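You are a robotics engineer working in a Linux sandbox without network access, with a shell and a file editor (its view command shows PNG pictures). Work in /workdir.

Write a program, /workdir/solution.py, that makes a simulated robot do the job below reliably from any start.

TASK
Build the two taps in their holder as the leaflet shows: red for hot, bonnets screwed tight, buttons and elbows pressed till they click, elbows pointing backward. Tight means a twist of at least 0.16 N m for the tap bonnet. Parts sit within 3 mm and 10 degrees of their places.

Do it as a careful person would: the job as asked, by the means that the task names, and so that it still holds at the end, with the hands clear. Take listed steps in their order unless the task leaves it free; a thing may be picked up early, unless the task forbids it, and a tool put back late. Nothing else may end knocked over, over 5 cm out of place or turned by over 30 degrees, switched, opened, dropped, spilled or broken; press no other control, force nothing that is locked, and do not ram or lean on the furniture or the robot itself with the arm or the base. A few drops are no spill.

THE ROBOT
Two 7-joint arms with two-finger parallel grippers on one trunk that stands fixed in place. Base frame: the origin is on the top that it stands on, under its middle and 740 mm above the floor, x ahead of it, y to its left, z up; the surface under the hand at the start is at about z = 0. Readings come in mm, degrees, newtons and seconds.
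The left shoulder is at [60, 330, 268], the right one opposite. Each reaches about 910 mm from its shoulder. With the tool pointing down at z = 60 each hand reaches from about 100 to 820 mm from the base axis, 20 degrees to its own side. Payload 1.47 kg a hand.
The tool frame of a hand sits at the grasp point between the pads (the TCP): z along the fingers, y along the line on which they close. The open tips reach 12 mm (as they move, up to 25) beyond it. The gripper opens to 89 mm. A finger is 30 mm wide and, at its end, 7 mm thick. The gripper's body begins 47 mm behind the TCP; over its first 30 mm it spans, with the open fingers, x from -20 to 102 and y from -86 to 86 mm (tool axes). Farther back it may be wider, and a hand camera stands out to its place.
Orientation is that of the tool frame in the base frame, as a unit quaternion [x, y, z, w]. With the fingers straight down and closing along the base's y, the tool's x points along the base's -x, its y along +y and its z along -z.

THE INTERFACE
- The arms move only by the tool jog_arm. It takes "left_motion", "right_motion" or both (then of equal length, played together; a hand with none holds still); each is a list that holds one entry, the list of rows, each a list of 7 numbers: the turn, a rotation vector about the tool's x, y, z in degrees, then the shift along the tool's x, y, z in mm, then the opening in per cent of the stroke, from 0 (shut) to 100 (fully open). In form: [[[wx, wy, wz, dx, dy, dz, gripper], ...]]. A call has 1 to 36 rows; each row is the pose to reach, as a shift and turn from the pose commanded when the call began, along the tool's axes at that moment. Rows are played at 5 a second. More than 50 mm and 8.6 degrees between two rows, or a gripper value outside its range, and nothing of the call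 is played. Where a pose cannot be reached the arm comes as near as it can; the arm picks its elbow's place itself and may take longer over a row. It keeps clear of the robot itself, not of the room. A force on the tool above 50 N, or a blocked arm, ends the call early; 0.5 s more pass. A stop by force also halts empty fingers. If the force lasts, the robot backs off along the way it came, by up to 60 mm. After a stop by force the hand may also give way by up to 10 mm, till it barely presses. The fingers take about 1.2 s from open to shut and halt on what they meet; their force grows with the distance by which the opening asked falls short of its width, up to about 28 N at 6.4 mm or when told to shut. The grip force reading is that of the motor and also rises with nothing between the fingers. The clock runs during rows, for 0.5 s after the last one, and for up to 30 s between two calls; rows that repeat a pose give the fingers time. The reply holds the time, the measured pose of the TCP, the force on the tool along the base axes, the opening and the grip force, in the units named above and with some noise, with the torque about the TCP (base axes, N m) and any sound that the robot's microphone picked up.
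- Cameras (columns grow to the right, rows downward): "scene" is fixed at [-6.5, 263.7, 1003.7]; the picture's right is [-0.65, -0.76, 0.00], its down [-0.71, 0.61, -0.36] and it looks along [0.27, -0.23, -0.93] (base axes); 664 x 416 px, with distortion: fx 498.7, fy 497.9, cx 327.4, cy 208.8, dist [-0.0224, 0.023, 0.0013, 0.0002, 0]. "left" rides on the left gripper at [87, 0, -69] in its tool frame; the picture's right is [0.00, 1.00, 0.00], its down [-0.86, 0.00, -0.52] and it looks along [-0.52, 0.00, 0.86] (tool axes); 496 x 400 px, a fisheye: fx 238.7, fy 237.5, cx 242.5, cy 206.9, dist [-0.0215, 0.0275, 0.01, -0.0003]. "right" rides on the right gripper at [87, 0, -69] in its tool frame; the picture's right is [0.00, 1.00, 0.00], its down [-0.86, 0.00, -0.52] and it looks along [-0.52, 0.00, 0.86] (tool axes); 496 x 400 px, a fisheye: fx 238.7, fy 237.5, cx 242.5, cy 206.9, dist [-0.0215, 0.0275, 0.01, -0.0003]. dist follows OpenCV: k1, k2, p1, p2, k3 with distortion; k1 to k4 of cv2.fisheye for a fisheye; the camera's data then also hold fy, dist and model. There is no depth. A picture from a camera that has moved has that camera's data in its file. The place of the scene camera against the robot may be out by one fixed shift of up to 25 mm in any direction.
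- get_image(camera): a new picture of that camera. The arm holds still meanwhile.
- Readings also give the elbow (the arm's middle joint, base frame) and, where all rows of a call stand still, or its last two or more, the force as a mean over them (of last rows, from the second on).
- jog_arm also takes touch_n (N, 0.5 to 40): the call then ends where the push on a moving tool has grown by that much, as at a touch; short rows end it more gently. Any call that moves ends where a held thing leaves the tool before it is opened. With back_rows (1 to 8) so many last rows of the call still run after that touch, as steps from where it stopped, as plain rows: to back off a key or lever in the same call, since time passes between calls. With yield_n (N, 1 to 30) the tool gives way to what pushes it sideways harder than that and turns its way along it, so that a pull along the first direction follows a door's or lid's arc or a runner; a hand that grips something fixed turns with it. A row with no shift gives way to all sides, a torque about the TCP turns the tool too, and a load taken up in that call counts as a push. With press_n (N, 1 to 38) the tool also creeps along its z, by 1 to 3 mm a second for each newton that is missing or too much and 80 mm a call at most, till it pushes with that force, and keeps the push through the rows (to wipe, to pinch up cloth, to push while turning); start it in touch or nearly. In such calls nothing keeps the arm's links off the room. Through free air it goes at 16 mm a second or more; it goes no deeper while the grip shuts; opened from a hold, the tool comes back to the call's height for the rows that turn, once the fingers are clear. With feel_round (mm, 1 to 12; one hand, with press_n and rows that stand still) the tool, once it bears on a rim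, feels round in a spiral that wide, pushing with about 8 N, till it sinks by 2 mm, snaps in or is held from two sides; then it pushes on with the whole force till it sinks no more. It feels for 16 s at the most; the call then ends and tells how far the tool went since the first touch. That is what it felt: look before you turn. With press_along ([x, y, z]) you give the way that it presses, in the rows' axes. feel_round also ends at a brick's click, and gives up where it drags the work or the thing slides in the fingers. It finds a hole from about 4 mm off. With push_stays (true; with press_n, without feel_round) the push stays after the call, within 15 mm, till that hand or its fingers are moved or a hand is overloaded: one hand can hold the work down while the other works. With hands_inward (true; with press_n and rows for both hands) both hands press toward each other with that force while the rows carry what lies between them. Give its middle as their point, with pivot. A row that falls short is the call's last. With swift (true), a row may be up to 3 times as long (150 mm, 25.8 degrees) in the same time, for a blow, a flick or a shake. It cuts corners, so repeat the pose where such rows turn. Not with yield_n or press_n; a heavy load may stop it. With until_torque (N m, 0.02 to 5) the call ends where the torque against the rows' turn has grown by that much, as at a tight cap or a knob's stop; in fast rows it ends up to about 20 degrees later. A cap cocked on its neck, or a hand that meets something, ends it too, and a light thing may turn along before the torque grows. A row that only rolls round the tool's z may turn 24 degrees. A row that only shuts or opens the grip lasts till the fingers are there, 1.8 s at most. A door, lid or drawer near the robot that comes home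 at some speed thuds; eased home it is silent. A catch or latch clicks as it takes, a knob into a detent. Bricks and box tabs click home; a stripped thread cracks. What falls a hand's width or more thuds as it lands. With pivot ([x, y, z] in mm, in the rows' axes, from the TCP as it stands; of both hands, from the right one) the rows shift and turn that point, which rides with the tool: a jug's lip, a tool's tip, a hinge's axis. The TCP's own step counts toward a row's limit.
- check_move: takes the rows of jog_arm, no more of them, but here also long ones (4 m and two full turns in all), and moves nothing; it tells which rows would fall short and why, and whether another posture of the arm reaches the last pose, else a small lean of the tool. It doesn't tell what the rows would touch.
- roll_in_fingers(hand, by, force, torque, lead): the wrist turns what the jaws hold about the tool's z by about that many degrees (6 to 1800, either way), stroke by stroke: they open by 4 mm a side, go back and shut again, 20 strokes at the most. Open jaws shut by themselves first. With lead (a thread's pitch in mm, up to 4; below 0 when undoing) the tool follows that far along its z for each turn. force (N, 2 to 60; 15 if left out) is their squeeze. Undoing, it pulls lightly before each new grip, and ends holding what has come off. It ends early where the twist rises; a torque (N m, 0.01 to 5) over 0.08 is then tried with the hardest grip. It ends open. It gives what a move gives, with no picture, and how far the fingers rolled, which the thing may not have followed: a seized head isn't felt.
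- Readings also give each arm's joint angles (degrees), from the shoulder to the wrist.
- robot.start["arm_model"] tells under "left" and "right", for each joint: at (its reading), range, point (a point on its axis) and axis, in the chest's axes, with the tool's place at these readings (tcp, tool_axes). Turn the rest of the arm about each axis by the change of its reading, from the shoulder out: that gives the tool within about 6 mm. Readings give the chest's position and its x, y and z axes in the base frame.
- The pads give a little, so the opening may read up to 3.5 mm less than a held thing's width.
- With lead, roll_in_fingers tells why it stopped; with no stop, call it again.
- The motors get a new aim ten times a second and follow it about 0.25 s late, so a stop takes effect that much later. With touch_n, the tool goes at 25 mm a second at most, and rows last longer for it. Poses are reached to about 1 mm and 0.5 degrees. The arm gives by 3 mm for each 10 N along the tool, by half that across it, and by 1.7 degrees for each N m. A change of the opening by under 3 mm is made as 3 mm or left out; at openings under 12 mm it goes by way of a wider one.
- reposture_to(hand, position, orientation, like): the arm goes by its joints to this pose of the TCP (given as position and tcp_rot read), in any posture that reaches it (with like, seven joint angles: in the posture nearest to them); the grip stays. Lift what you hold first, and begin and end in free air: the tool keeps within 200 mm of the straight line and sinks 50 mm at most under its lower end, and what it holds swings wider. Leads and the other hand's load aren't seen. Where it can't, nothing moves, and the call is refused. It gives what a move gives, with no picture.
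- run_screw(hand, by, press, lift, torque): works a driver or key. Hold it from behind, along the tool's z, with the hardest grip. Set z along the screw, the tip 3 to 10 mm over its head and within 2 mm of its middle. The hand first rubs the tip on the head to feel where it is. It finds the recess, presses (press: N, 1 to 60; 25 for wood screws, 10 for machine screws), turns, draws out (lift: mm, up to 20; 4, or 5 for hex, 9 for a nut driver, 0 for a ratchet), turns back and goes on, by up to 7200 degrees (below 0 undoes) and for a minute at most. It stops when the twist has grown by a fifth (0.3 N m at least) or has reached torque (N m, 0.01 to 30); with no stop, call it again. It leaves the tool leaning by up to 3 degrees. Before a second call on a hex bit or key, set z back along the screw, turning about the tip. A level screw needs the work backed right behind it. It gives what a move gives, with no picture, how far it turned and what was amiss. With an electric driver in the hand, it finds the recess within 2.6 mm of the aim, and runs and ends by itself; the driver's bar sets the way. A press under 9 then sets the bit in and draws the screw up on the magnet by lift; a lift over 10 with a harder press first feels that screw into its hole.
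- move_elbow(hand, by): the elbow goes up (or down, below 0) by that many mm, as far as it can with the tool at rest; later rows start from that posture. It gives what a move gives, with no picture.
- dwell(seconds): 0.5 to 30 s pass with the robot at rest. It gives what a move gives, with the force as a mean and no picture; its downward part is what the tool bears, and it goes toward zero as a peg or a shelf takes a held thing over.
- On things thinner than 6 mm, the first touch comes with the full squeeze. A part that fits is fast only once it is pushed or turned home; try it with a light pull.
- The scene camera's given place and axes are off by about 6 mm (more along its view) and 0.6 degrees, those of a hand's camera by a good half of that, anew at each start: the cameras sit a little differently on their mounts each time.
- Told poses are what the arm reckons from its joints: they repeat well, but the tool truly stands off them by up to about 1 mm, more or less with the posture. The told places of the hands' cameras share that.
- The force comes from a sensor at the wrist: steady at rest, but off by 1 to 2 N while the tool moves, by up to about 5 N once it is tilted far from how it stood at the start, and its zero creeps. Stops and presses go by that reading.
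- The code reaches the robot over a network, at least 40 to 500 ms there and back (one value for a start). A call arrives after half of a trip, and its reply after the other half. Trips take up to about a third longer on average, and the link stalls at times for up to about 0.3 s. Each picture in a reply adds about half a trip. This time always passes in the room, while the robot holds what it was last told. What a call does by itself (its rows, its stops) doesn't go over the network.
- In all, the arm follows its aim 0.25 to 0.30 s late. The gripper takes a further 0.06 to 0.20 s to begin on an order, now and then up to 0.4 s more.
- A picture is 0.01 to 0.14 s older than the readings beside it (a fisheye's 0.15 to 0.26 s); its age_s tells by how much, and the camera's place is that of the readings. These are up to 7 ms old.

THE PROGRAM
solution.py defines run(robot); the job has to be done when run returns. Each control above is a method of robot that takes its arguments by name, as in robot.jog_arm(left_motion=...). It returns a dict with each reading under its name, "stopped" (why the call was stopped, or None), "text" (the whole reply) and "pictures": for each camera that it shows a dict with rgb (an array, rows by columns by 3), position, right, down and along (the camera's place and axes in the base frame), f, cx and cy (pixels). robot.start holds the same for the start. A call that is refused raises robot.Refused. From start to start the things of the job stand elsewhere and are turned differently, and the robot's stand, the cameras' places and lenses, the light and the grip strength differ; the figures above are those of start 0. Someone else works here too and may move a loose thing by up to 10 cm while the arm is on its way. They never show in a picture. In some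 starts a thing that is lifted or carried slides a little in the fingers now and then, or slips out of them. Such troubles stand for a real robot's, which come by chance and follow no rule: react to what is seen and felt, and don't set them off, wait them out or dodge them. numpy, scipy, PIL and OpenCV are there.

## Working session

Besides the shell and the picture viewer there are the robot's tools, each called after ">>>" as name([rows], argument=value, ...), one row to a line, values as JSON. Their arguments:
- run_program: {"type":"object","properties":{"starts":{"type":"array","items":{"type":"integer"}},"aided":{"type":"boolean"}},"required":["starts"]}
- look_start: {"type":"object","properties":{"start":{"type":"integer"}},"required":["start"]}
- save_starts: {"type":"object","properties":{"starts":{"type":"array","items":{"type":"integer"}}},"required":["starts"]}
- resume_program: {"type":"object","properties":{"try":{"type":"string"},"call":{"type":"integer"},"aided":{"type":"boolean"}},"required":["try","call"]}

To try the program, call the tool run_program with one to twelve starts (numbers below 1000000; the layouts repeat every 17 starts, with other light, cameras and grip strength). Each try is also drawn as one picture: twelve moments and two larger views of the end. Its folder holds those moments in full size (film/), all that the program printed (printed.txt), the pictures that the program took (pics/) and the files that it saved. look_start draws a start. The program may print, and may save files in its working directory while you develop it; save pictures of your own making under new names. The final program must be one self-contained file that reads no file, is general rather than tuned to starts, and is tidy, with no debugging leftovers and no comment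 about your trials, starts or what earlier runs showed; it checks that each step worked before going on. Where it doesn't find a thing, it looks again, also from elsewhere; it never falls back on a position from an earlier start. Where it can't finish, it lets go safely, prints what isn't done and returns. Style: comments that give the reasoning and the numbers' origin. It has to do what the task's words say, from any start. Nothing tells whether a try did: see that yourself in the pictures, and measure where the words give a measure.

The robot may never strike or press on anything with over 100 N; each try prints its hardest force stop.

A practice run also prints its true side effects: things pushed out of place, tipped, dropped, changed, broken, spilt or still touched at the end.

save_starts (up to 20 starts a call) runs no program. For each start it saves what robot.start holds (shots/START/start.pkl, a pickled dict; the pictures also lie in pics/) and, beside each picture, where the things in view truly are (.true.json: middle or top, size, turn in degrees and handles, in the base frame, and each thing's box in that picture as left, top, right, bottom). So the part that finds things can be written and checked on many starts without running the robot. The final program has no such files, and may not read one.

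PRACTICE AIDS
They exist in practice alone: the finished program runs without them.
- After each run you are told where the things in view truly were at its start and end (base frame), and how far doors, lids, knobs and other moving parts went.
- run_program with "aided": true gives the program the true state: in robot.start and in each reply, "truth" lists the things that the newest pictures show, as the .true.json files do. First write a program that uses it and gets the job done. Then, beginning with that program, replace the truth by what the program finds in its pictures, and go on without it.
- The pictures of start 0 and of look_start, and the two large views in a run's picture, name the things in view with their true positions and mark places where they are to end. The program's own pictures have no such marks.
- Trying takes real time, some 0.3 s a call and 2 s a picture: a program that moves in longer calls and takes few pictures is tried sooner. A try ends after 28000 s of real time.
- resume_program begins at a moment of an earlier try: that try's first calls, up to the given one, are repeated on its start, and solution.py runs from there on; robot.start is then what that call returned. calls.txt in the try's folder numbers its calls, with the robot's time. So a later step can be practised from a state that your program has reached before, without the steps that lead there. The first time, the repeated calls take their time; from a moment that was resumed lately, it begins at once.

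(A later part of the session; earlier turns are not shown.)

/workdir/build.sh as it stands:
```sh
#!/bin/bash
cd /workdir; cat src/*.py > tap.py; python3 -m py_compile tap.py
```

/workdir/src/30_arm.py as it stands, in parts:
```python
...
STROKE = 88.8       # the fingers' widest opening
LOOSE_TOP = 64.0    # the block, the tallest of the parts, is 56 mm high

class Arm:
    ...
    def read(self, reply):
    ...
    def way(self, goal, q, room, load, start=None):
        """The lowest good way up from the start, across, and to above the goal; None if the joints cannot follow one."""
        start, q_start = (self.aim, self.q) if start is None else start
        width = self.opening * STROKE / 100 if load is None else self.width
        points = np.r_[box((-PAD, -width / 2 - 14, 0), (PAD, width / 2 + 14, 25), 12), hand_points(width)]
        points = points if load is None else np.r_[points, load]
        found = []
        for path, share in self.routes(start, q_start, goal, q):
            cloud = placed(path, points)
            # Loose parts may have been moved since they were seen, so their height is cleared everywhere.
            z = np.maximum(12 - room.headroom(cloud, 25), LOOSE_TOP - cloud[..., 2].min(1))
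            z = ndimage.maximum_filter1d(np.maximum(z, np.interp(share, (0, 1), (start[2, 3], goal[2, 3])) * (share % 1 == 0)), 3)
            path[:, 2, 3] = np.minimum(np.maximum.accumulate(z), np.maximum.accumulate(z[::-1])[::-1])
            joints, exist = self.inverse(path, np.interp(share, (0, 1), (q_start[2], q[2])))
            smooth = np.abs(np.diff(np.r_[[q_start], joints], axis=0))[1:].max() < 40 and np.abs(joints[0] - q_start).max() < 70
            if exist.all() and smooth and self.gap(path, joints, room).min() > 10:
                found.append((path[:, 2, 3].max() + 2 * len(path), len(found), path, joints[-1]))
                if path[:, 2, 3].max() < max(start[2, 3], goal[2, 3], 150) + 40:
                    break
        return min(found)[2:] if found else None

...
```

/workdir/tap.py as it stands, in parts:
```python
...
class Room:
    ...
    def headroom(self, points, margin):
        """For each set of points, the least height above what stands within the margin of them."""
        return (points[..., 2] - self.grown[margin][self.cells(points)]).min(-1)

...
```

```bash
cd /workdir; python3 - <<'EOF'
s=open('/workdir/src/30_arm.py').read()
s=s.replace("""            # Loose parts may have been moved since they were seen, so their height is cleared everywhere.
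            z = np.maximum(12 - room.headroom(cloud, 25), LOOSE_TOP - cloud[..., 2].min(1))
""","""            # A load is kept low, so that it does not fall far, yet above any part that someone may have moved.
            z = np.maximum(12 - room.headroom(cloud, 25), (CRUISE if load is None else LOOSE_TOP) - cloud[..., 2].min(1))
""")
s=s.replace("LOOSE_TOP = 64.0 ","CRUISE = 140.0      # an empty hand stays above jars and boxes even where the map has missed them\nLOOSE_TOP = 64.0 ")
s=s.replace("max(start[2, 3], goal[2, 3], 150) + 40","max(start[2, 3], goal[2, 3], 170) + 40")
open('/workdir/src/30_arm.py','w').write(s)
EOF
./build.sh
```

```text
(no output)
```

>>> run_program(starts=[111,112,113,114,115,116,117,118])

```text
start 111: the program ran to its end; ended at 287 s after 195 calls; force stops 0; side effects: none; picture: runs/026_start111/film.png
truly, at the start (base frame, mm): tap block middle [193.0, -71.0, 28.0], turned -7.0 degrees; valve seal middle [421.0, 101.0, 6.0], turned 75.0 degrees; red plunger middle [210.0, 273.0, 23.0], turned 88.0 degrees; spring middle [73.0, 189.0, 7.0], turned 158.0 degrees; brass washer middle [375.0, 385.0, 16.0], turned -90.0 degrees; valve seal middle [399.0, 471.0, 12.0], turned -118.0 degrees; blue plunger middle [239.0, 192.0, 23.0], turned 96.0 degrees; spring middle [435.0, 145.0, 7.0], turned -98.0 degrees; brass washer middle [375.0, 325.0, 16.0], turned -90.0 degrees; tap bonnet middle [362.0, -99.0, 12.0], turned -15.0 degrees; red push button middle [443.0, 219.0, 7.0], turned -177.0 degrees; red hose elbow middle [385.0, -10.0, 8.0], turned -75.0 degrees; tap bonnet middle [212.0, -204.0, 12.0], turned 74.0 degrees; blue push button middle [487.0, 466.0, 7.0], turned 124.0 degrees; blue hose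 elbow middle [225.0, 87.0, 8.0], turned 31.0 degrees; tap leaflet middle [595.0, 98.0, 133.0], turned -88.0 degrees
truly, at the end (base frame, mm): tap block middle [193.0, -71.0, 28.0], turned -7.0 degrees; valve seal middle [421.0, 101.0, 6.0], turned 75.0 degrees; red plunger middle [210.0, 273.0, 23.0], turned 88.0 degrees; spring middle [73.0, 189.0, 7.0], turned 158.0 degrees; brass washer middle [375.0, 385.0, 16.0], turned -90.0 degrees; valve seal middle [399.0, 471.0, 12.0], turned -118.0 degrees; blue plunger middle [239.0, 192.0, 23.0], turned 96.0 degrees; spring middle [435.0, 145.0, 7.0], turned -98.0 degrees; brass washer middle [375.0, 325.0, 16.0], turned -90.0 degrees; tap bonnet middle [362.0, -99.0, 12.0], turned -15.0 degrees; red push button middle [443.0, 219.0, 7.0], turned -177.0 degrees; red hose elbow middle [385.0, -10.0, 8.0], turned -75.0 degrees; tap bonnet middle [212.0, -204.0, 12.0], turned 74.0 degrees; blue push button middle [487.0, 466.0, 7.0], turned 124.0 degrees; blue hose elbow middle [225.0, 87.0, 8.0], turned 31.0 degrees; filter housing middle [268.0, 592.0, 58.0], turned -90.0 degrees
left 9 0.98 [2.974e+02 1.291e+02 2.000e-01]
right 9 0.98 [297.9 129.6   0. ]
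cpu 1.9280347750000002

start 112: the program ran to its end; ended at 322 s after 203 calls; force stops 0; side effects: none; picture: runs/026_start112/film.png
truly, at the start (base frame, mm): tap block middle [274.0, -363.0, 28.0], turned -36.0 degrees; valve seal middle [224.0, 245.0, 12.0], turned -134.0 degrees; red plunger middle [485.0, 144.0, 23.0], turned -95.0 degrees; spring middle [120.0, 100.0, 7.0], turned -64.0 degrees; brass washer middle [325.0, 285.0, 16.0], turned -90.0 degrees; valve seal middle [177.0, 372.0, 9.0], turned -88.0 degrees; blue plunger middle [592.0, 217.0, 23.0], turned -61.0 degrees; spring middle [343.0, 99.0, 7.0], turned 87.0 degrees; brass washer middle [325.0, 225.0, 16.0], turned -90.0 degrees; tap bonnet middle [169.0, 68.0, 12.0], turned -58.0 degrees; red hose elbow middle [316.0, -130.0, 8.0], turned -67.0 degrees; tap bonnet middle [113.0, -19.0, 12.0], turned 26.0 degrees; blue push button middle [29.0, 85.0, 7.0], turned -25.0 degrees; blue hose elbow middle [233.0, -198.0, 8.0], turned -157.0 degrees; tap leaflet middle [536.0, -103.0, 133.0], turned -90.0 degrees; box of gloves middle [583.0, 315.0, 28.0], turned -89.0 degrees
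truly, at the end (base frame, mm): tap block middle [274.0, -363.0, 28.0], turned -36.0 degrees; valve seal middle [224.0, 245.0, 12.0], turned -134.0 degrees; red plunger middle [485.0, 144.0, 23.0], turned -95.0 degrees; spring middle [120.0, 100.0, 7.0], turned -64.0 degrees; brass washer middle [325.0, 285.0, 16.0], turned -90.0 degrees; valve seal middle [177.0, 372.0, 9.0], turned -88.0 degrees; blue plunger middle [592.0, 217.0, 23.0], turned -61.0 degrees; spring middle [343.0, 99.0, 7.0], turned 87.0 degrees; brass washer middle [325.0, 225.0, 16.0], turned -90.0 degrees; tap bonnet middle [169.0, 68.0, 12.0], turned -58.0 degrees; red push button middle [92.0, 425.0, 7.0], turned -30.0 degrees; red hose elbow middle [316.0, -130.0, 8.0], turned -67.0 degrees; tap bonnet middle [113.0, -19.0, 12.0], turned 26.0 degrees; blue push button middle [29.0, 85.0, 7.0], turned -25.0 degrees; blue hose elbow middle [233.0, -198.0, 8.0], turned -157.0 degrees; filter housing middle [313.0, 492.0, 58.0], turned -90.0 degrees
left 9 0.97 [247.4  30.8   0. ]
right 9 0.98 [247.3  30.4  -1. ]
cpu 1.9397880349999999

start 113: the program ran to its end; ended at 355 s after 203 calls; force stops 0; side effects: none; picture: runs/026_start113/film.png
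truly, at the start (base frame, mm): tap block middle [288.0, -307.0, 28.0], turned 96.0 degrees; valve seal middle [265.0, 163.0, 6.0], turned 71.0 degrees; red plunger middle [560.0, 348.0, 23.0], turned -152.0 degrees; spring middle [408.0, 84.0, 7.0], turned 102.0 degrees; brass washer middle [325.0, 301.0, 16.0], turned -96.0 degrees; valve seal middle [251.0, 342.0, 12.0], turned -9.0 degrees; blue plunger middle [545.0, 271.0, 23.0], turned 48.0 degrees; spring middle [380.0, 315.0, 13.0], turned -94.0 degrees; brass washer middle [319.0, 241.0, 16.0], turned -96.0 degrees; tap bonnet middle [183.0, 60.0, 12.0], turned 157.0 degrees; red push button middle [188.0, 362.0, 11.0], turned 123.0 degrees; red hose elbow middle [302.0, -126.0, 8.0], turned 127.0 degrees; tap bonnet middle [430.0, -48.0, 12.0], turned -11.0 degrees; blue push button middle [227.0, 247.0, 13.0], turned -64.0 degrees; blue hose elbow middle [168.0, -92.0, 8.0], turned -123.0 degrees; tap leaflet middle [587.0, 26.0, 133.0], turned -93.0 degrees
truly, at the end (base frame, mm): tap block middle [288.0, -307.0, 28.0], turned 96.0 degrees; valve seal middle [265.0, 163.0, 6.0], turned 71.0 degrees; red plunger middle [560.0, 348.0, 23.0], turned -152.0 degrees; spring middle [408.0, 84.0, 7.0], turned 102.0 degrees; brass washer middle [325.0, 301.0, 16.0], turned -96.0 degrees; valve seal middle [251.0, 342.0, 12.0], turned -9.0 degrees; blue plunger middle [545.0, 271.0, 23.0], turned 48.0 degrees; spring middle [380.0, 315.0, 13.0], turned -94.0 degrees; brass washer middle [319.0, 241.0, 16.0], turned -96.0 degrees; tap bonnet middle [183.0, 60.0, 12.0], turned 157.0 degrees; red push button middle [188.0, 362.0, 11.0], turned 123.0 degrees; red hose elbow middle [302.0, -126.0, 8.0],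 turned 127.0 degrees; blue push button middle [227.0, 247.0, 13.0], turned -64.0 degrees; blue hose elbow middle [168.0, -92.0, 8.0], turned -123.0 degrees; filter housing middle [268.0, 492.0, 58.0], turned -90.0 degrees; filter housing middle [363.0, 492.0, 58.0], turned -90.0 degrees
left 9 0.95 [298.4  29.    0.5]
right 9 0.99 [297.3  29.9   0.6]
cpu 1.978706644

start 114: the program ran to its end; ended at 302 s after 204 calls; force stops 0; side effects: none; picture: runs/026_start114/film.png
truly, at the start (base frame, mm): tap block middle [324.0, -265.0, 28.0], turned -71.0 degrees; valve seal middle [362.0, 226.0, 12.0], turned -66.0 degrees; red plunger middle [164.0, 186.0, 23.0], turned -175.0 degrees; spring middle [372.0, 377.0, 7.0], turned -176.0 degrees; brass washer middle [325.0, 235.0, 16.0], turned -90.0 degrees; valve seal middle [183.0, 368.0, 6.0], turned 149.0 degrees; blue plunger middle [238.0, 363.0, 23.0], turned -78.0 degrees; spring middle [374.0, -125.0, 7.0], turned 74.0 degrees; brass washer middle [325.0, 175.0, 16.0], turned -90.0 degrees; tap bonnet middle [361.0, 41.0, 12.0], turned 127.0 degrees; red push button middle [126.0, 25.0, 7.0], turned -54.0 degrees; red hose elbow middle [330.0, -50.0, 11.0], turned 42.0 degrees; tap bonnet middle [454.0, -405.0, 12.0], turned -129.0 degrees; blue push button middle [34.0, 134.0, 7.0], turned 129.0 degrees; blue hose elbow middle [411.0, -84.0, 8.0], turned -159.0 degrees; parts board middle [298.0, 235.0, 7.0], turned -90.0 degrees
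truly, at the end (base frame, mm): tap block middle [324.0, -265.0, 28.0], turned -71.0 degrees; valve seal middle [362.0, 226.0, 12.0], turned -66.0 degrees; red plunger middle [164.0, 186.0, 23.0], turned -175.0 degrees; spring middle [372.0, 377.0, 7.0], turned -176.0 degrees; brass washer middle [325.0, 235.0, 16.0], turned -90.0 degrees; blue plunger middle [238.0, 363.0, 23.0], turned -78.0 degrees; spring middle [374.0, -125.0, 7.0], turned 74.0 degrees; brass washer middle [325.0, 175.0, 16.0], turned -90.0 degrees; tap bonnet middle [361.0, 41.0, 12.0], turned 127.0 degrees; red push button middle [126.0, 25.0, 7.0], turned -54.0 degrees; red hose elbow middle [330.0, -50.0, 11.0], turned 42.0 degrees; tap bonnet middle [454.0, -405.0, 12.0], turned -129.0 degrees; blue push button middle [34.0, 134.0, 7.0], turned 129.0 degrees; blue hose elbow middle [411.0, -84.0, 8.0], turned -159.0 degrees; filter housing middle [313.0, 442.0, 58.0], turned -90.0 degrees; filter housing middle [218.0, 442.0, 58.0], turned -90.0 degrees
left 9 0.98 [248.6 -19.3   0.5]
right 9 0.98 [248.3 -20.3  -0.7]
cpu 1.992146398

start 115: the program ran to its end; ended at 375 s after 201 calls; force stops 0; side effects: none; picture: runs/026_start115/film.png
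truly, at the start (base frame, mm): tap block middle [118.0, -194.0, 28.0], turned 20.0 degrees; valve seal middle [172.0, -27.0, 6.0], turned 17.0 degrees; red plunger middle [94.0, 225.0, 23.0], turned -4.0 degrees; spring middle [303.0, 134.0, 13.0], turned -153.0 degrees; brass washer middle [375.0, 185.0, 16.0], turned -90.0 degrees; valve seal middle [497.0, 159.0, 6.0], turned 80.0 degrees; blue plunger middle [423.0, -59.0, 23.0], turned 129.0 degrees; spring middle [149.0, 25.0, 7.0], turned -122.0 degrees; brass washer middle [375.0, 125.0, 16.0], turned -90.0 degrees; tap bonnet middle [413.0, -181.0, 12.0], turned 78.0 degrees; red push button middle [199.0, 205.0, 7.0], turned 101.0 degrees; red hose elbow middle [531.0, -435.0, 8.0], turned 93.0 degrees; tap bonnet middle [218.0, -434.0, 12.0], turned 43.0 degrees; blue push button middle [365.0, 63.0, 7.0], turned 119.0 degrees; blue hose elbow middle [448.0, -301.0, 8.0], turned 179.0 degrees; tap leaflet middle [621.0, -80.0, 133.0], turned -89.0 degrees
truly, at the end (base frame, mm): tap block middle [118.0, -194.0, 28.0], turned 20.0 degrees; valve seal middle [172.0, -27.0, 6.0], turned 17.0 degrees; red plunger middle [94.0, 225.0, 23.0], turned -4.0 degrees; spring middle [303.0, 134.0, 13.0], turned -153.0 degrees; valve seal middle [497.0, 159.0, 6.0], turned 80.0 degrees; blue plunger middle [423.0, -59.0, 23.0], turned 129.0 degrees; spring middle [149.0, 25.0, 7.0], turned -122.0 degrees; tap bonnet middle [413.0, -181.0, 12.0], turned 78.0 degrees; red push button middle [199.0, 205.0, 7.0], turned 101.0 degrees; red hose elbow middle [531.0, -435.0, 8.0], turned 93.0 degrees; tap bonnet middle [218.0, -434.0, 12.0], turned 43.0 degrees; blue push button middle [365.0, 63.0, 7.0], turned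 119.0 degrees; blue hose elbow middle [448.0, -301.0, 8.0], turned 179.0 degrees; white cartridge middle [258.0, 482.0, 35.0], turned -90.0 degrees; filter housing middle [268.0, 392.0, 58.0], turned -90.0 degrees; green cartridge middle [333.0, 482.0, 35.0], turned -90.0 degrees
left 9 0.97 [ 2.981e+02 -6.950e+01  2.000e-01]
right 9 0.96 [298.  -69.7  -0.3]
cpu 2.050256308

start 116: the program ran to its end; ended at 326 s after 200 calls; force stops 0; side effects: none; picture: runs/026_start116/film.png
truly, at the start (base frame, mm): tap block middle [194.0, -370.0, 28.0], turned 90.0 degrees; valve seal middle [235.0, -72.0, 6.0], turned -75.0 degrees; red plunger middle [468.0, -110.0, 23.0], turned 138.0 degrees; spring middle [336.0, 256.0, 13.0], turned 108.0 degrees; brass washer middle [375.0, 185.0, 16.0], turned -90.0 degrees; valve seal middle [215.0, -163.0, 6.0], turned 100.0 degrees; blue plunger middle [273.0, 320.0, 23.0], turned -42.0 degrees; spring middle [299.0, -228.0, 7.0], turned 58.0 degrees; brass washer middle [375.0, 125.0, 16.0], turned -90.0 degrees; tap bonnet middle [173.0, -249.0, 12.0], turned 28.0 degrees; red push button middle [337.0, 75.0, 7.0], turned 111.0 degrees; red hose elbow middle [378.0, -463.0, 8.0], turned 160.0 degrees; tap bonnet middle [154.0, -51.0, 12.0], turned 131.0 degrees; blue push button middle [162.0, 107.0, 7.0], turned -42.0 degrees; blue hose elbow middle [389.0, -133.0, 8.0], turned 175.0 degrees; parts board middle [348.0, 185.0, 7.0], turned -90.0 degrees
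truly, at the end (base frame, mm): tap block middle [194.0, -370.0, 28.0], turned 90.0 degrees; valve seal middle [235.0, -72.0, 6.0], turned -75.0 degrees; red plunger middle [468.0, -110.0, 23.0], turned 138.0 degrees; spring middle [336.0, 256.0, 13.0], turned 108.0 degrees; brass washer middle [375.0, 185.0, 16.0], turned -90.0 degrees; valve seal middle [215.0, -163.0, 6.0], turned 100.0 degrees; blue plunger middle [273.0, 320.0, 23.0], turned -42.0 degrees; spring middle [299.0, -228.0, 7.0], turned 58.0 degrees; brass washer middle [375.0, 125.0, 16.0], turned -90.0 degrees; tap bonnet middle [173.0, -249.0, 12.0], turned 28.0 degrees; red push button middle [337.0, 75.0, 7.0], turned 111.0 degrees; red hose elbow middle [378.0, -463.0, 8.0], turned 160.0 degrees; tap bonnet middle [154.0, -51.0, 12.0], turned 131.0 degrees; blue push button middle [162.0, 107.0, 7.0], turned -42.0 degrees; blue hose elbow middle [389.0, -133.0, 8.0], turned 175.0 degrees; white cartridge middle [258.0, 482.0, 35.0], turned -90.0 degrees
left 9 0.99 [ 2.979e+02 -6.950e+01  2.000e-01]
right 9 0.96 [ 2.98e+02 -6.92e+01  2.00e-01]
cpu 1.989132928

start 117: the program ran to its end; ended at 318 s after 181 calls; force stops 0; side effects: none; picture: runs/026_start117/film.png
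truly, at the start (base frame, mm): tap block middle [144.0, -625.0, 28.0], turned -62.0 degrees; valve seal middle [165.0, -31.0, 6.0], turned 137.0 degrees; red plunger middle [347.0, 132.0, 23.0], turned -46.0 degrees; spring middle [561.0, 75.0, 7.0], turned -45.0 degrees; brass washer middle [375.0, -15.0, 16.0], turned -90.0 degrees; valve seal middle [79.0, -17.0, 6.0], turned 179.0 degrees; blue plunger middle [424.0, -246.0, 23.0], turned -86.0 degrees; spring middle [489.0, 120.0, 7.0], turned -66.0 degrees; brass washer middle [375.0, -75.0, 16.0], turned -90.0 degrees; tap bonnet middle [461.0, -580.0, 12.0], turned -13.0 degrees; red push button middle [544.0, 32.0, 7.0], turned 155.0 degrees; red hose elbow middle [177.0, -425.0, 8.0], turned -176.0 degrees; tap bonnet middle [454.0, -424.0, 12.0], turned 70.0 degrees; blue push button middle [166.0, 20.0, 7.0], turned 99.0 degrees; blue hose elbow middle [409.0, -311.0, 8.0], turned -130.0 degrees; parts board middle [348.0, -15.0, 7.0], turned -90.0 degrees
truly, at the end (base frame, mm): tap block middle [144.0, -625.0, 28.0], turned -62.0 degrees; valve seal middle [165.0, -31.0, 6.0], turned 137.0 degrees; red plunger middle [347.0, 132.0, 23.0], turned -46.0 degrees; spring middle [561.0, 75.0, 7.0], turned -45.0 degrees; brass washer middle [375.0, -15.0, 16.0], turned -90.0 degrees; valve seal middle [79.0, -17.0, 6.0], turned 179.0 degrees; blue plunger middle [424.0, -246.0, 23.0], turned -86.0 degrees; spring middle [489.0, 120.0, 7.0], turned -66.0 degrees; brass washer middle [375.0, -75.0, 16.0], turned -90.0 degrees; tap bonnet middle [461.0, -580.0, 12.0], turned -13.0 degrees; red push button middle [544.0, 32.0, 7.0], turned 155.0 degrees; red hose elbow middle [177.0, -425.0, 8.0],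 turned -176.0 degrees; tap bonnet middle [454.0, -424.0, 12.0], turned 70.0 degrees; blue push button middle [166.0, 20.0, 7.0], turned 99.0 degrees; blue hose elbow middle [409.0, -311.0, 8.0], turned -130.0 degrees; filter base middle [308.0, 510.0, 29.0], turned -90.0 degrees
skipped view 180 -20 10 the left arm cannot take a posture: it found no way there; nothing moved
skipped view 250 0 8 the left arm does not reach [ 219. -270.  119.]
skipped view 325 20 25 the left arm does not reach [ 270. -311.   95.]
left 6 0.99 [ 2.968e+02 -2.706e+02 -2.000e-01]
right 9 0.98 [ 297.7 -270.4    0. ]
cpu 1.9176111230000004

start 118: the program ran to its end; ended at 320 s after 201 calls; force stops 0; side effects: none; picture: runs/026_start118/film.png
truly, at the start (base frame, mm): tap block middle [284.0, -207.0, 28.0], turned -1.0 degrees; valve seal middle [225.0, 333.0, 6.0], turned 171.0 degrees; red plunger middle [160.0, 28.0, 23.0], turned 118.0 degrees; spring middle [443.0, 331.0, 7.0], turned 0.0 degrees; brass washer middle [375.0, 185.0, 16.0], turned -90.0 degrees; valve seal middle [175.0, -73.0, 6.0], turned -90.0 degrees; blue plunger middle [184.0, -32.0, 23.0], turned -109.0 degrees; spring middle [153.0, 228.0, 7.0], turned -130.0 degrees; brass washer middle [375.0, 125.0, 16.0], turned -90.0 degrees; tap bonnet middle [447.0, -226.0, 12.0], turned -137.0 degrees; red push button middle [462.0, 70.0, 7.0], turned -148.0 degrees; red hose elbow middle [230.0, -299.0, 8.0], turned 25.0 degrees; tap bonnet middle [423.0, -118.0, 12.0], turned 66.0 degrees; blue push button middle [514.0, 327.0, 7.0], turned -45.0 degrees; blue hose elbow middle [386.0, -314.0, 8.0], turned 179.0 degrees; parts board middle [348.0, 185.0, 7.0], turned -90.0 degrees
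truly, at the end (base frame, mm): tap block middle [284.0, -207.0, 28.0], turned -1.0 degrees; valve seal middle [225.0, 333.0, 6.0], turned 171.0 degrees; red plunger middle [160.0, 28.0, 23.0], turned 118.0 degrees; spring middle [443.0, 331.0, 7.0], turned 0.0 degrees; brass washer middle [375.0, 185.0, 16.0], turned -90.0 degrees; valve seal middle [175.0, -73.0, 6.0], turned -90.0 degrees; blue plunger middle [184.0, -32.0, 23.0], turned -109.0 degrees; spring middle [153.0, 228.0, 7.0], turned -130.0 degrees; brass washer middle [375.0, 125.0, 16.0], turned -90.0 degrees; tap bonnet middle [447.0, -226.0, 12.0], turned -137.0 degrees; red push button middle [462.0, 70.0, 7.0], turned -148.0 degrees; red hose elbow middle [230.0, -299.0, 8.0], turned 25.0 degrees; tap bonnet middle [423.0, -118.0, 12.0], turned 66.0 degrees; blue push button middle [514.0, 327.0, 7.0], turned -45.0 degrees; blue hose elbow middle [386.0, -314.0, 8.0], turned 179.0 degrees; white cartridge middle [258.0, 482.0, 35.0], turned -90.0 degrees
left 9 0.97 [ 2.977e+02 -7.010e+01  2.000e-01]
right 9 0.98 [ 2.98e+02 -7.02e+01 -1.00e-01]
cpu 2.0503961989999997
```

```bash
cd /workdir; ls; ls src; wc -l src/*; cat build.sh
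```

```text
__pycache__
ba.py
body.py
build.sh
cam0.py
ex.py
fit0.py
geo.py
kin0.py
lib0.py
mount2.pkl
ortho.py
pics
runs
shots
solution.py
src
start0
survey_dev.py
tab.py
tap.py
v
vw.py
10_base.py
20_camera.py
25_hand.py
30_arm.py
40_parts.py
50_holder.py
70_survey.py
   60 src/10_base.py
  151 src/20_camera.py
   76 src/25_hand.py
  255 src/30_arm.py
   11 src/40_parts.py
   69 src/50_holder.py
   57 src/70_survey.py
  679 total
#!/bin/bash
cd /workdir; cat src/*.py > tap.py; python3 -m py_compile tap.py
```

```bash
cd /workdir; cat src/10_base.py src/20_camera.py src/25_hand.py
```

```text
import itertools

import cv2
import numpy as np
from scipy import ndimage, optimize
from scipy.spatial.transform import Rotation

X, Y, Z = np.eye(3)


class Trouble(Exception):
    """A step did not work out; the caller looks again and may try anew."""


# ---------------------------------------------------------------- geometry

def unit(v):
    return v / np.maximum(np.linalg.norm(v, axis=-1, keepdims=True), 1e-12)


def turn(axis, degrees):
    return Rotation.from_rotvec(np.asarray(axis, float) * degrees, degrees=True).as_matrix()


def rotvec(R):
    return Rotation.from_matrix(R).as_rotvec(degrees=True)


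def heading(v):
    return np.degrees(np.arctan2(v[..., 1], v[..., 0]))


def wrap(degrees):
    return (degrees + 180) % 360 - 180


def pose(R=np.eye(3), p=(0, 0, 0)):
    T = np.eye(4)
    T[:3, :3], T[:3, 3] = R, p
    return T


def shifted(T, by):
    return pose(T[:3, :3], T[:3, 3] + by)


def placed(T, points):
    """Points of a frame (or of a stack of frames) in the frame above it."""
    return points @ np.swapaxes(T[..., :3, :3], -1, -2) + (T[..., None, :3, 3] if T.ndim > 2 else T[:3, 3])


def tool_axes(yaw, lean=0.0):
    """Fingers down, the camera looking towards yaw; a lean above 0 raises the camera's side."""
    return turn(Z, yaw) @ turn(Y, lean) @ np.diag([-1.0, 1.0, -1.0])


def between(A, B, share):
    R = A[:3, :3] @ turn(rotvec(A[:3, :3].T @ B[:3, :3]), share)
    return pose(R, A[:3, 3] + share * (B[:3, 3] - A[:3, 3]))


# ---------------------------------------------------------------- pictures

CAMERA = np.array([87.0, 0.0, -69.0])   # the hand camera in the tool frame

# The range of hues (degrees) and the least saturation of each strong colour.
HUES = {"red": (-25, 11, 0.36), "orange": (11, 31, 0.42), "brass": (31, 62, 0.42), "blue": (195, 245, 0.42)}
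# The mix of red, green and blue that drops from each colour to anything grey, black or white.
DROPS = {"red": (1, -0.6, -0.4), "orange": (1, -0.2, -0.8), "brass": (0.6, 0.4, -1), "blue": (-0.8, -0.2, 1)}
BRIGHT = np.ones(3) / 3


class Shot:
    """One picture of a hand camera, with the pose of the tool that took it."""

    def __init__(self, picture, arm):
        self.rgb = picture["rgb"].astype(np.float32)
        self.side, self.tool, self.width = arm.side, arm.pose.copy(), arm.width
        axes = np.array([picture["right"], picture["down"], picture["along"]]).T
        self.told = np.array(picture["position"], float), Rotation.from_matrix(axes).as_matrix()
        self.focal = np.array([picture["f"], picture["fy"]])
        self.middle = np.array([picture["cx"], picture["cy"]])
        self.lens = np.r_[1.0, picture["dist"]][::-1]
        self.hsv, self.found = None, {}
        self.mount(arm.mount)

    def mount(self, error):
        """Correct the told camera by a shift (mm), a turn (degrees) and a zoom (per cent)."""
        eye, axes = self.told
        self.eye = eye + axes @ error[:3]
        self.axes = axes @ turn(error[3:6], 1)
        self.scale = self.focal * (1 + error[6] / 100)

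    def project(self, points):
        q = (points - self.eye) @ self.axes
        r = np.hypot(q[..., 0], q[..., 1]) + 1e-12
        angle = np.arctan2(r, q[..., 2])
        return q[..., :2] * (angle * np.polyval(self.lens, angle ** 2) / r)[..., None] * self.scale + self.middle

    def rays(self, pixels):
        q = (np.asarray(pixels, float) - self.middle) / self.scale
        r = np.linalg.norm(q, axis=-1, keepdims=True) + 1e-12
        angle = r
        for _ in range(6):
            angle = r / np.polyval(self.lens, angle ** 2)
        return np.concatenate([q / r * np.sin(angle), np.cos(angle)], -1) @ self.axes.T

    def at_height(self, pixels, z):
        ray = self.rays(pixels)
        return self.eye + ray * ((z - self.eye[2]) / np.minimum(ray[..., 2:], -1e-3))

    def holds(self, pixels):
        """Whether pixels lie in the picture and in the fisheye's circle."""
        rows, columns = self.rgb.shape[:2]
        inside = (pixels > 3).all(-1) & (pixels < (columns - 4, rows - 4)).all(-1)
        return inside & (np.linalg.norm(pixels - self.middle, axis=-1) < 1.1 * self.focal[0])

    def sample(self, pixels, image=None, how=cv2.INTER_LINEAR):
        uv = pixels.astype(np.float32)
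        return cv2.remap(self.rgb if image is None else image, uv[..., 0], uv[..., 1], how,
                         borderMode=cv2.BORDER_REPLICATE)

    def blobs(self, colour):
        """The outlines of the patches of one of the parts' strong colours."""
        if colour not in self.found:
            mask = (self.tint(colour) > 0.5).astype(np.uint8)
            outlines = cv2.findContours(mask, cv2.RETR_EXTERNAL, cv2.CHAIN_APPROX_NONE)[0]
            self.found[colour] = [outline[:, 0].astype(float) for outline in outlines if len(outline) > 12]
        return self.found[colour]

    def tint(self, colour):
        """From 0 to 1, how surely each pixel has the colour, whatever the light on it."""
        if self.hsv is None:
            # The bench fills most of a picture and is nearly grey: that takes the colour cast out.
            smooth = cv2.GaussianBlur(self.rgb, (0, 0), 0.7)
            seen = smooth[:240:4, 40:-40:4].reshape(-1, 3) + 1
            cast = np.median(seen / seen.mean(1, keepdims=True), 0)
            self.hsv = cv2.cvtColor((smooth / np.clip(cast, 0.88, 1.12)).astype(np.float32), cv2.COLOR_RGB2HSV)
        hue, saturation, value = np.moveaxis(self.hsv, 2, 0)
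        low, high, least = HUES[colour]
        fits = (hue - low) % 360 < high - low
        return (fits * np.clip((saturation * value / (value + 8) - least) / 0.2 + 0.5, 0, 1)).astype(np.float32)


# ---------------------------------------------------------------- fitting shapes to edges
#
# An edge point is four vectors: its place, the edge's direction, the way out of the shape, and the
# mix of red, green and blue that drops along that way (all zero: any change counts).

def ring(middle, radius, drop, count=48):
    angle = np.arange(count)[:, None] * 2 * np.pi / count
    out = X * np.cos(angle) + Y * np.sin(angle)
    return np.stack([middle + radius * out, np.cross(Z, out), out, np.tile(drop, (count, 1))], 1)


def line(a, b, out, drop, count):
    share = (np.arange(count)[:, None] + 1) / (count + 1)
    return np.stack([a + (b - a) * share, *(np.tile(v, (count, 1)) for v in (unit(b - a), out, drop))], 1)


def find_edges(shot, T, edges, reach):
    """Searches across each edge; gives the pixel found, the way out in the picture and a trust from 0 to 1."""
    uv, along, out = (shot.project(placed(T, edges[:, 0] + nudge)) for nudge in (0, 0.1 * edges[:, 1], 0.1 * edges[:, 2]))
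    along = unit(along - uv)
    normal = along[:, ::-1] * (1, -1)
    normal *= np.sign(np.sum(normal * (out - uv), 1))[:, None]
    offsets = np.arange(-reach - 2, reach + 2.01, 0.25)
    track = uv[:, None] + normal[:, None] * offsets[:, None]
    profile = np.mean([shot.sample(track + along[:, None] * k, how=cv2.INTER_CUBIC) for k in (-1, 0, 1)], 0)
    slope = -4 * ndimage.gaussian_filter1d(profile, 2, axis=1, order=1)
    drop = edges[:, 3]
    slope = np.where(drop.any(1)[:, None], np.sum(slope * drop[:, None], 2), np.abs(slope).mean(2))
    peaks = (slope >= np.roll(slope, 1, 1)) & (slope >= np.roll(slope, -1, 1)) & (np.abs(offsets) <= reach)
    score = np.where(peaks, slope * (1 - 0.5 * (offsets / reach) ** 2), 0)
    row, best = np.arange(len(edges)), np.clip(score.argmax(1), 1, len(offsets) - 2)
    a, b, c = (slope[row, best + k] for k in (-1, 0, 1))
    offset = np.clip(offsets[best] + 0.125 * (a - c) / np.minimum(a - 2 * b + c, -1e-6), -reach, reach)
    # The grain gives slopes of about 2 grey levels a pixel; 8 is an edge for sure.
    return uv + normal * offset[:, None], normal, np.clip(score[row, best] / 8, 0, 1) ** 2 * shot.holds(uv)


def adjust(place, edges, spread, shots, reaches):
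    """Robust least squares of a shape's edges in several pictures.

    place(x, shot) is the shape's pose for the unknowns x, which are 0 give or take spread;
    edges(eye) lists its edge points as seen from eye. Gives x and the share of edges that agree.
    """
    x, stiffness = np.zeros(len(spread)), 1 / np.square(spread)
    for reach in reaches:
        seen = []
        for shot in shots:
            T = place(x, shot)
            points = edges(placed(np.linalg.inv(T), shot.eye))
            seen.append((shot, points[:, 0], *find_edges(shot, T, points, reach)))

        def misses(x):
            parts = []
            for shot, points, found, normal, _ in seen:
                points = placed(place(x, shot), points)
                parts.append(np.sum((shot.project(points) - found) * normal, 1))
            return np.concatenate(parts)

        trust, miss = np.concatenate([entry[-1] for entry in seen]), misses(x)
        J = np.array([(misses(x + 0.01 * e) - miss) / 0.01 for e in np.eye(len(x))]).T
        step = np.zeros(len(x))
        for k in range(8):
            weight = trust / (1 + ((miss + J @ step) / max(0.4, reach * 0.6 ** k)) ** 2)
            step = -np.linalg.solve(J.T @ (J * weight[:, None]) + np.diag(stiffness), J.T @ (weight * miss) + stiffness * x)
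        x = x + step
    return x, float(np.mean((np.abs(misses(x)) < 1) & (trust > 0.25)))



# ---------------------------------------------------------------- the hand and the room

PAD = 15.0   # half the width of a finger


def box(low, high, step):
    """Points on the faces of a box."""
    axes = [np.linspace(a, b, int(np.ceil(abs(b - a) / step)) + 1) for a, b in zip(low, high)]
    points = np.stack(np.meshgrid(*axes), -1).reshape(-1, 3)
    return points[(np.isclose(points, low) | np.isclose(points, high)).any(1)]


def tube(radius, low, high, step, middle=(0, 0)):
    """Points on the wall and the ends of an upright cylinder."""
    angle = np.linspace(0, 2 * np.pi, int(2 * np.pi * radius / step) + 6, endpoint=False)
    circle = np.c_[np.cos(angle), np.sin(angle), np.zeros(len(angle))]
    rings = [(radius, z) for z in np.linspace(low, high, int((high - low) / step) + 2)]
    rings += [(r, z) for r in np.arange(0, radius, step) for z in (low, high)]
    return np.concatenate([circle * r + (*middle, z) for r, z in rings])


def reach(width):
    """How far the fingertips stand beyond the TCP; they swing on an arc as they open."""
    return float(np.interp(width, (0, 8, 27, 36, 52.7, 70.7, 88.7), (24.4, 25.1, 25.1, 24.5, 22.4, 18.3, 12.4)))


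def finger_boxes(width):
    gap, tip = width / 2, reach(width)
    boxes = np.array([((-PAD, gap, tip - 40), (PAD, gap + 7, tip)), ((-12, gap + 7, tip - 40), (12, gap + 14, tip - 7))])
    return np.r_[boxes, boxes * (1, -1, 1)]


def finger_points(*widths):
    return np.concatenate([box(*corners, 3.5) for width in widths for corners in finger_boxes(width)])


def hand_points(width):
    """The links of the fingers, the gripper's body, the camera with its bracket, and the box opposite."""
    gap, tip = width / 2, reach(width)
    links = np.array([((-15, gap, tip - 50), (15, gap + 28, tip - 32)),
                      ((-15, 40, -75), (15, min(gap + 49, 86), tip - 52))])
    rest = [((-32, -54, -150), (32, 54, -47)), ((32, -12, -120), (76, 12, -80)),
            ((72, -20, -100), (112, 20, -55)), ((-58, -18, -120), (-32, 18, -72))]
    return np.concatenate([box(*corners, 14) for corners in (*links, *(links * (1, -1, 1)), *rest)])


class Room:
    """How high things stand on the bench, by the square millimetre, and the same grown sideways."""

    CORNER, SIZE = np.array([-350, -1250]), np.array([1350, 2500])
    MARGINS = (1, 2, 3, 5, 8, 14, 25)

    def __init__(self, clouds):
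        points, heights = np.concatenate(clouds), np.zeros(self.SIZE, np.float32)
        np.maximum.at(heights, self.cells(points), points[:, 2].astype(np.float32))
        self.grown = {}
        for margin in range(1, self.MARGINS[-1] + 1):
            # Squares and crosses in turn grow a point into an octagon.
            shape = cv2.MORPH_RECT if margin % 2 else cv2.MORPH_CROSS
            heights = cv2.dilate(heights, cv2.getStructuringElement(shape, (3, 3)))
            if margin in self.MARGINS:
                self.grown[margin] = heights

    def cells(self, points):
        return tuple(np.moveaxis(np.clip(np.rint(points[..., :2] - self.CORNER).astype(int), 0, self.SIZE - 1), -1, 0))

    def headroom(self, points, margin):
        """For each set of points, the least height above what stands within the margin of them."""
        return (points[..., 2] - self.grown[margin][self.cells(points)]).min(-1)

    def elbowroom(self, points, above):
        """For each set of points, the widest margin within which they stay that far above everything."""
        cells = self.cells(points)
        return np.max([margin * (points[..., 2] - heights[cells] > above).all(-1) for margin, heights in self.grown.items()], 0)
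```

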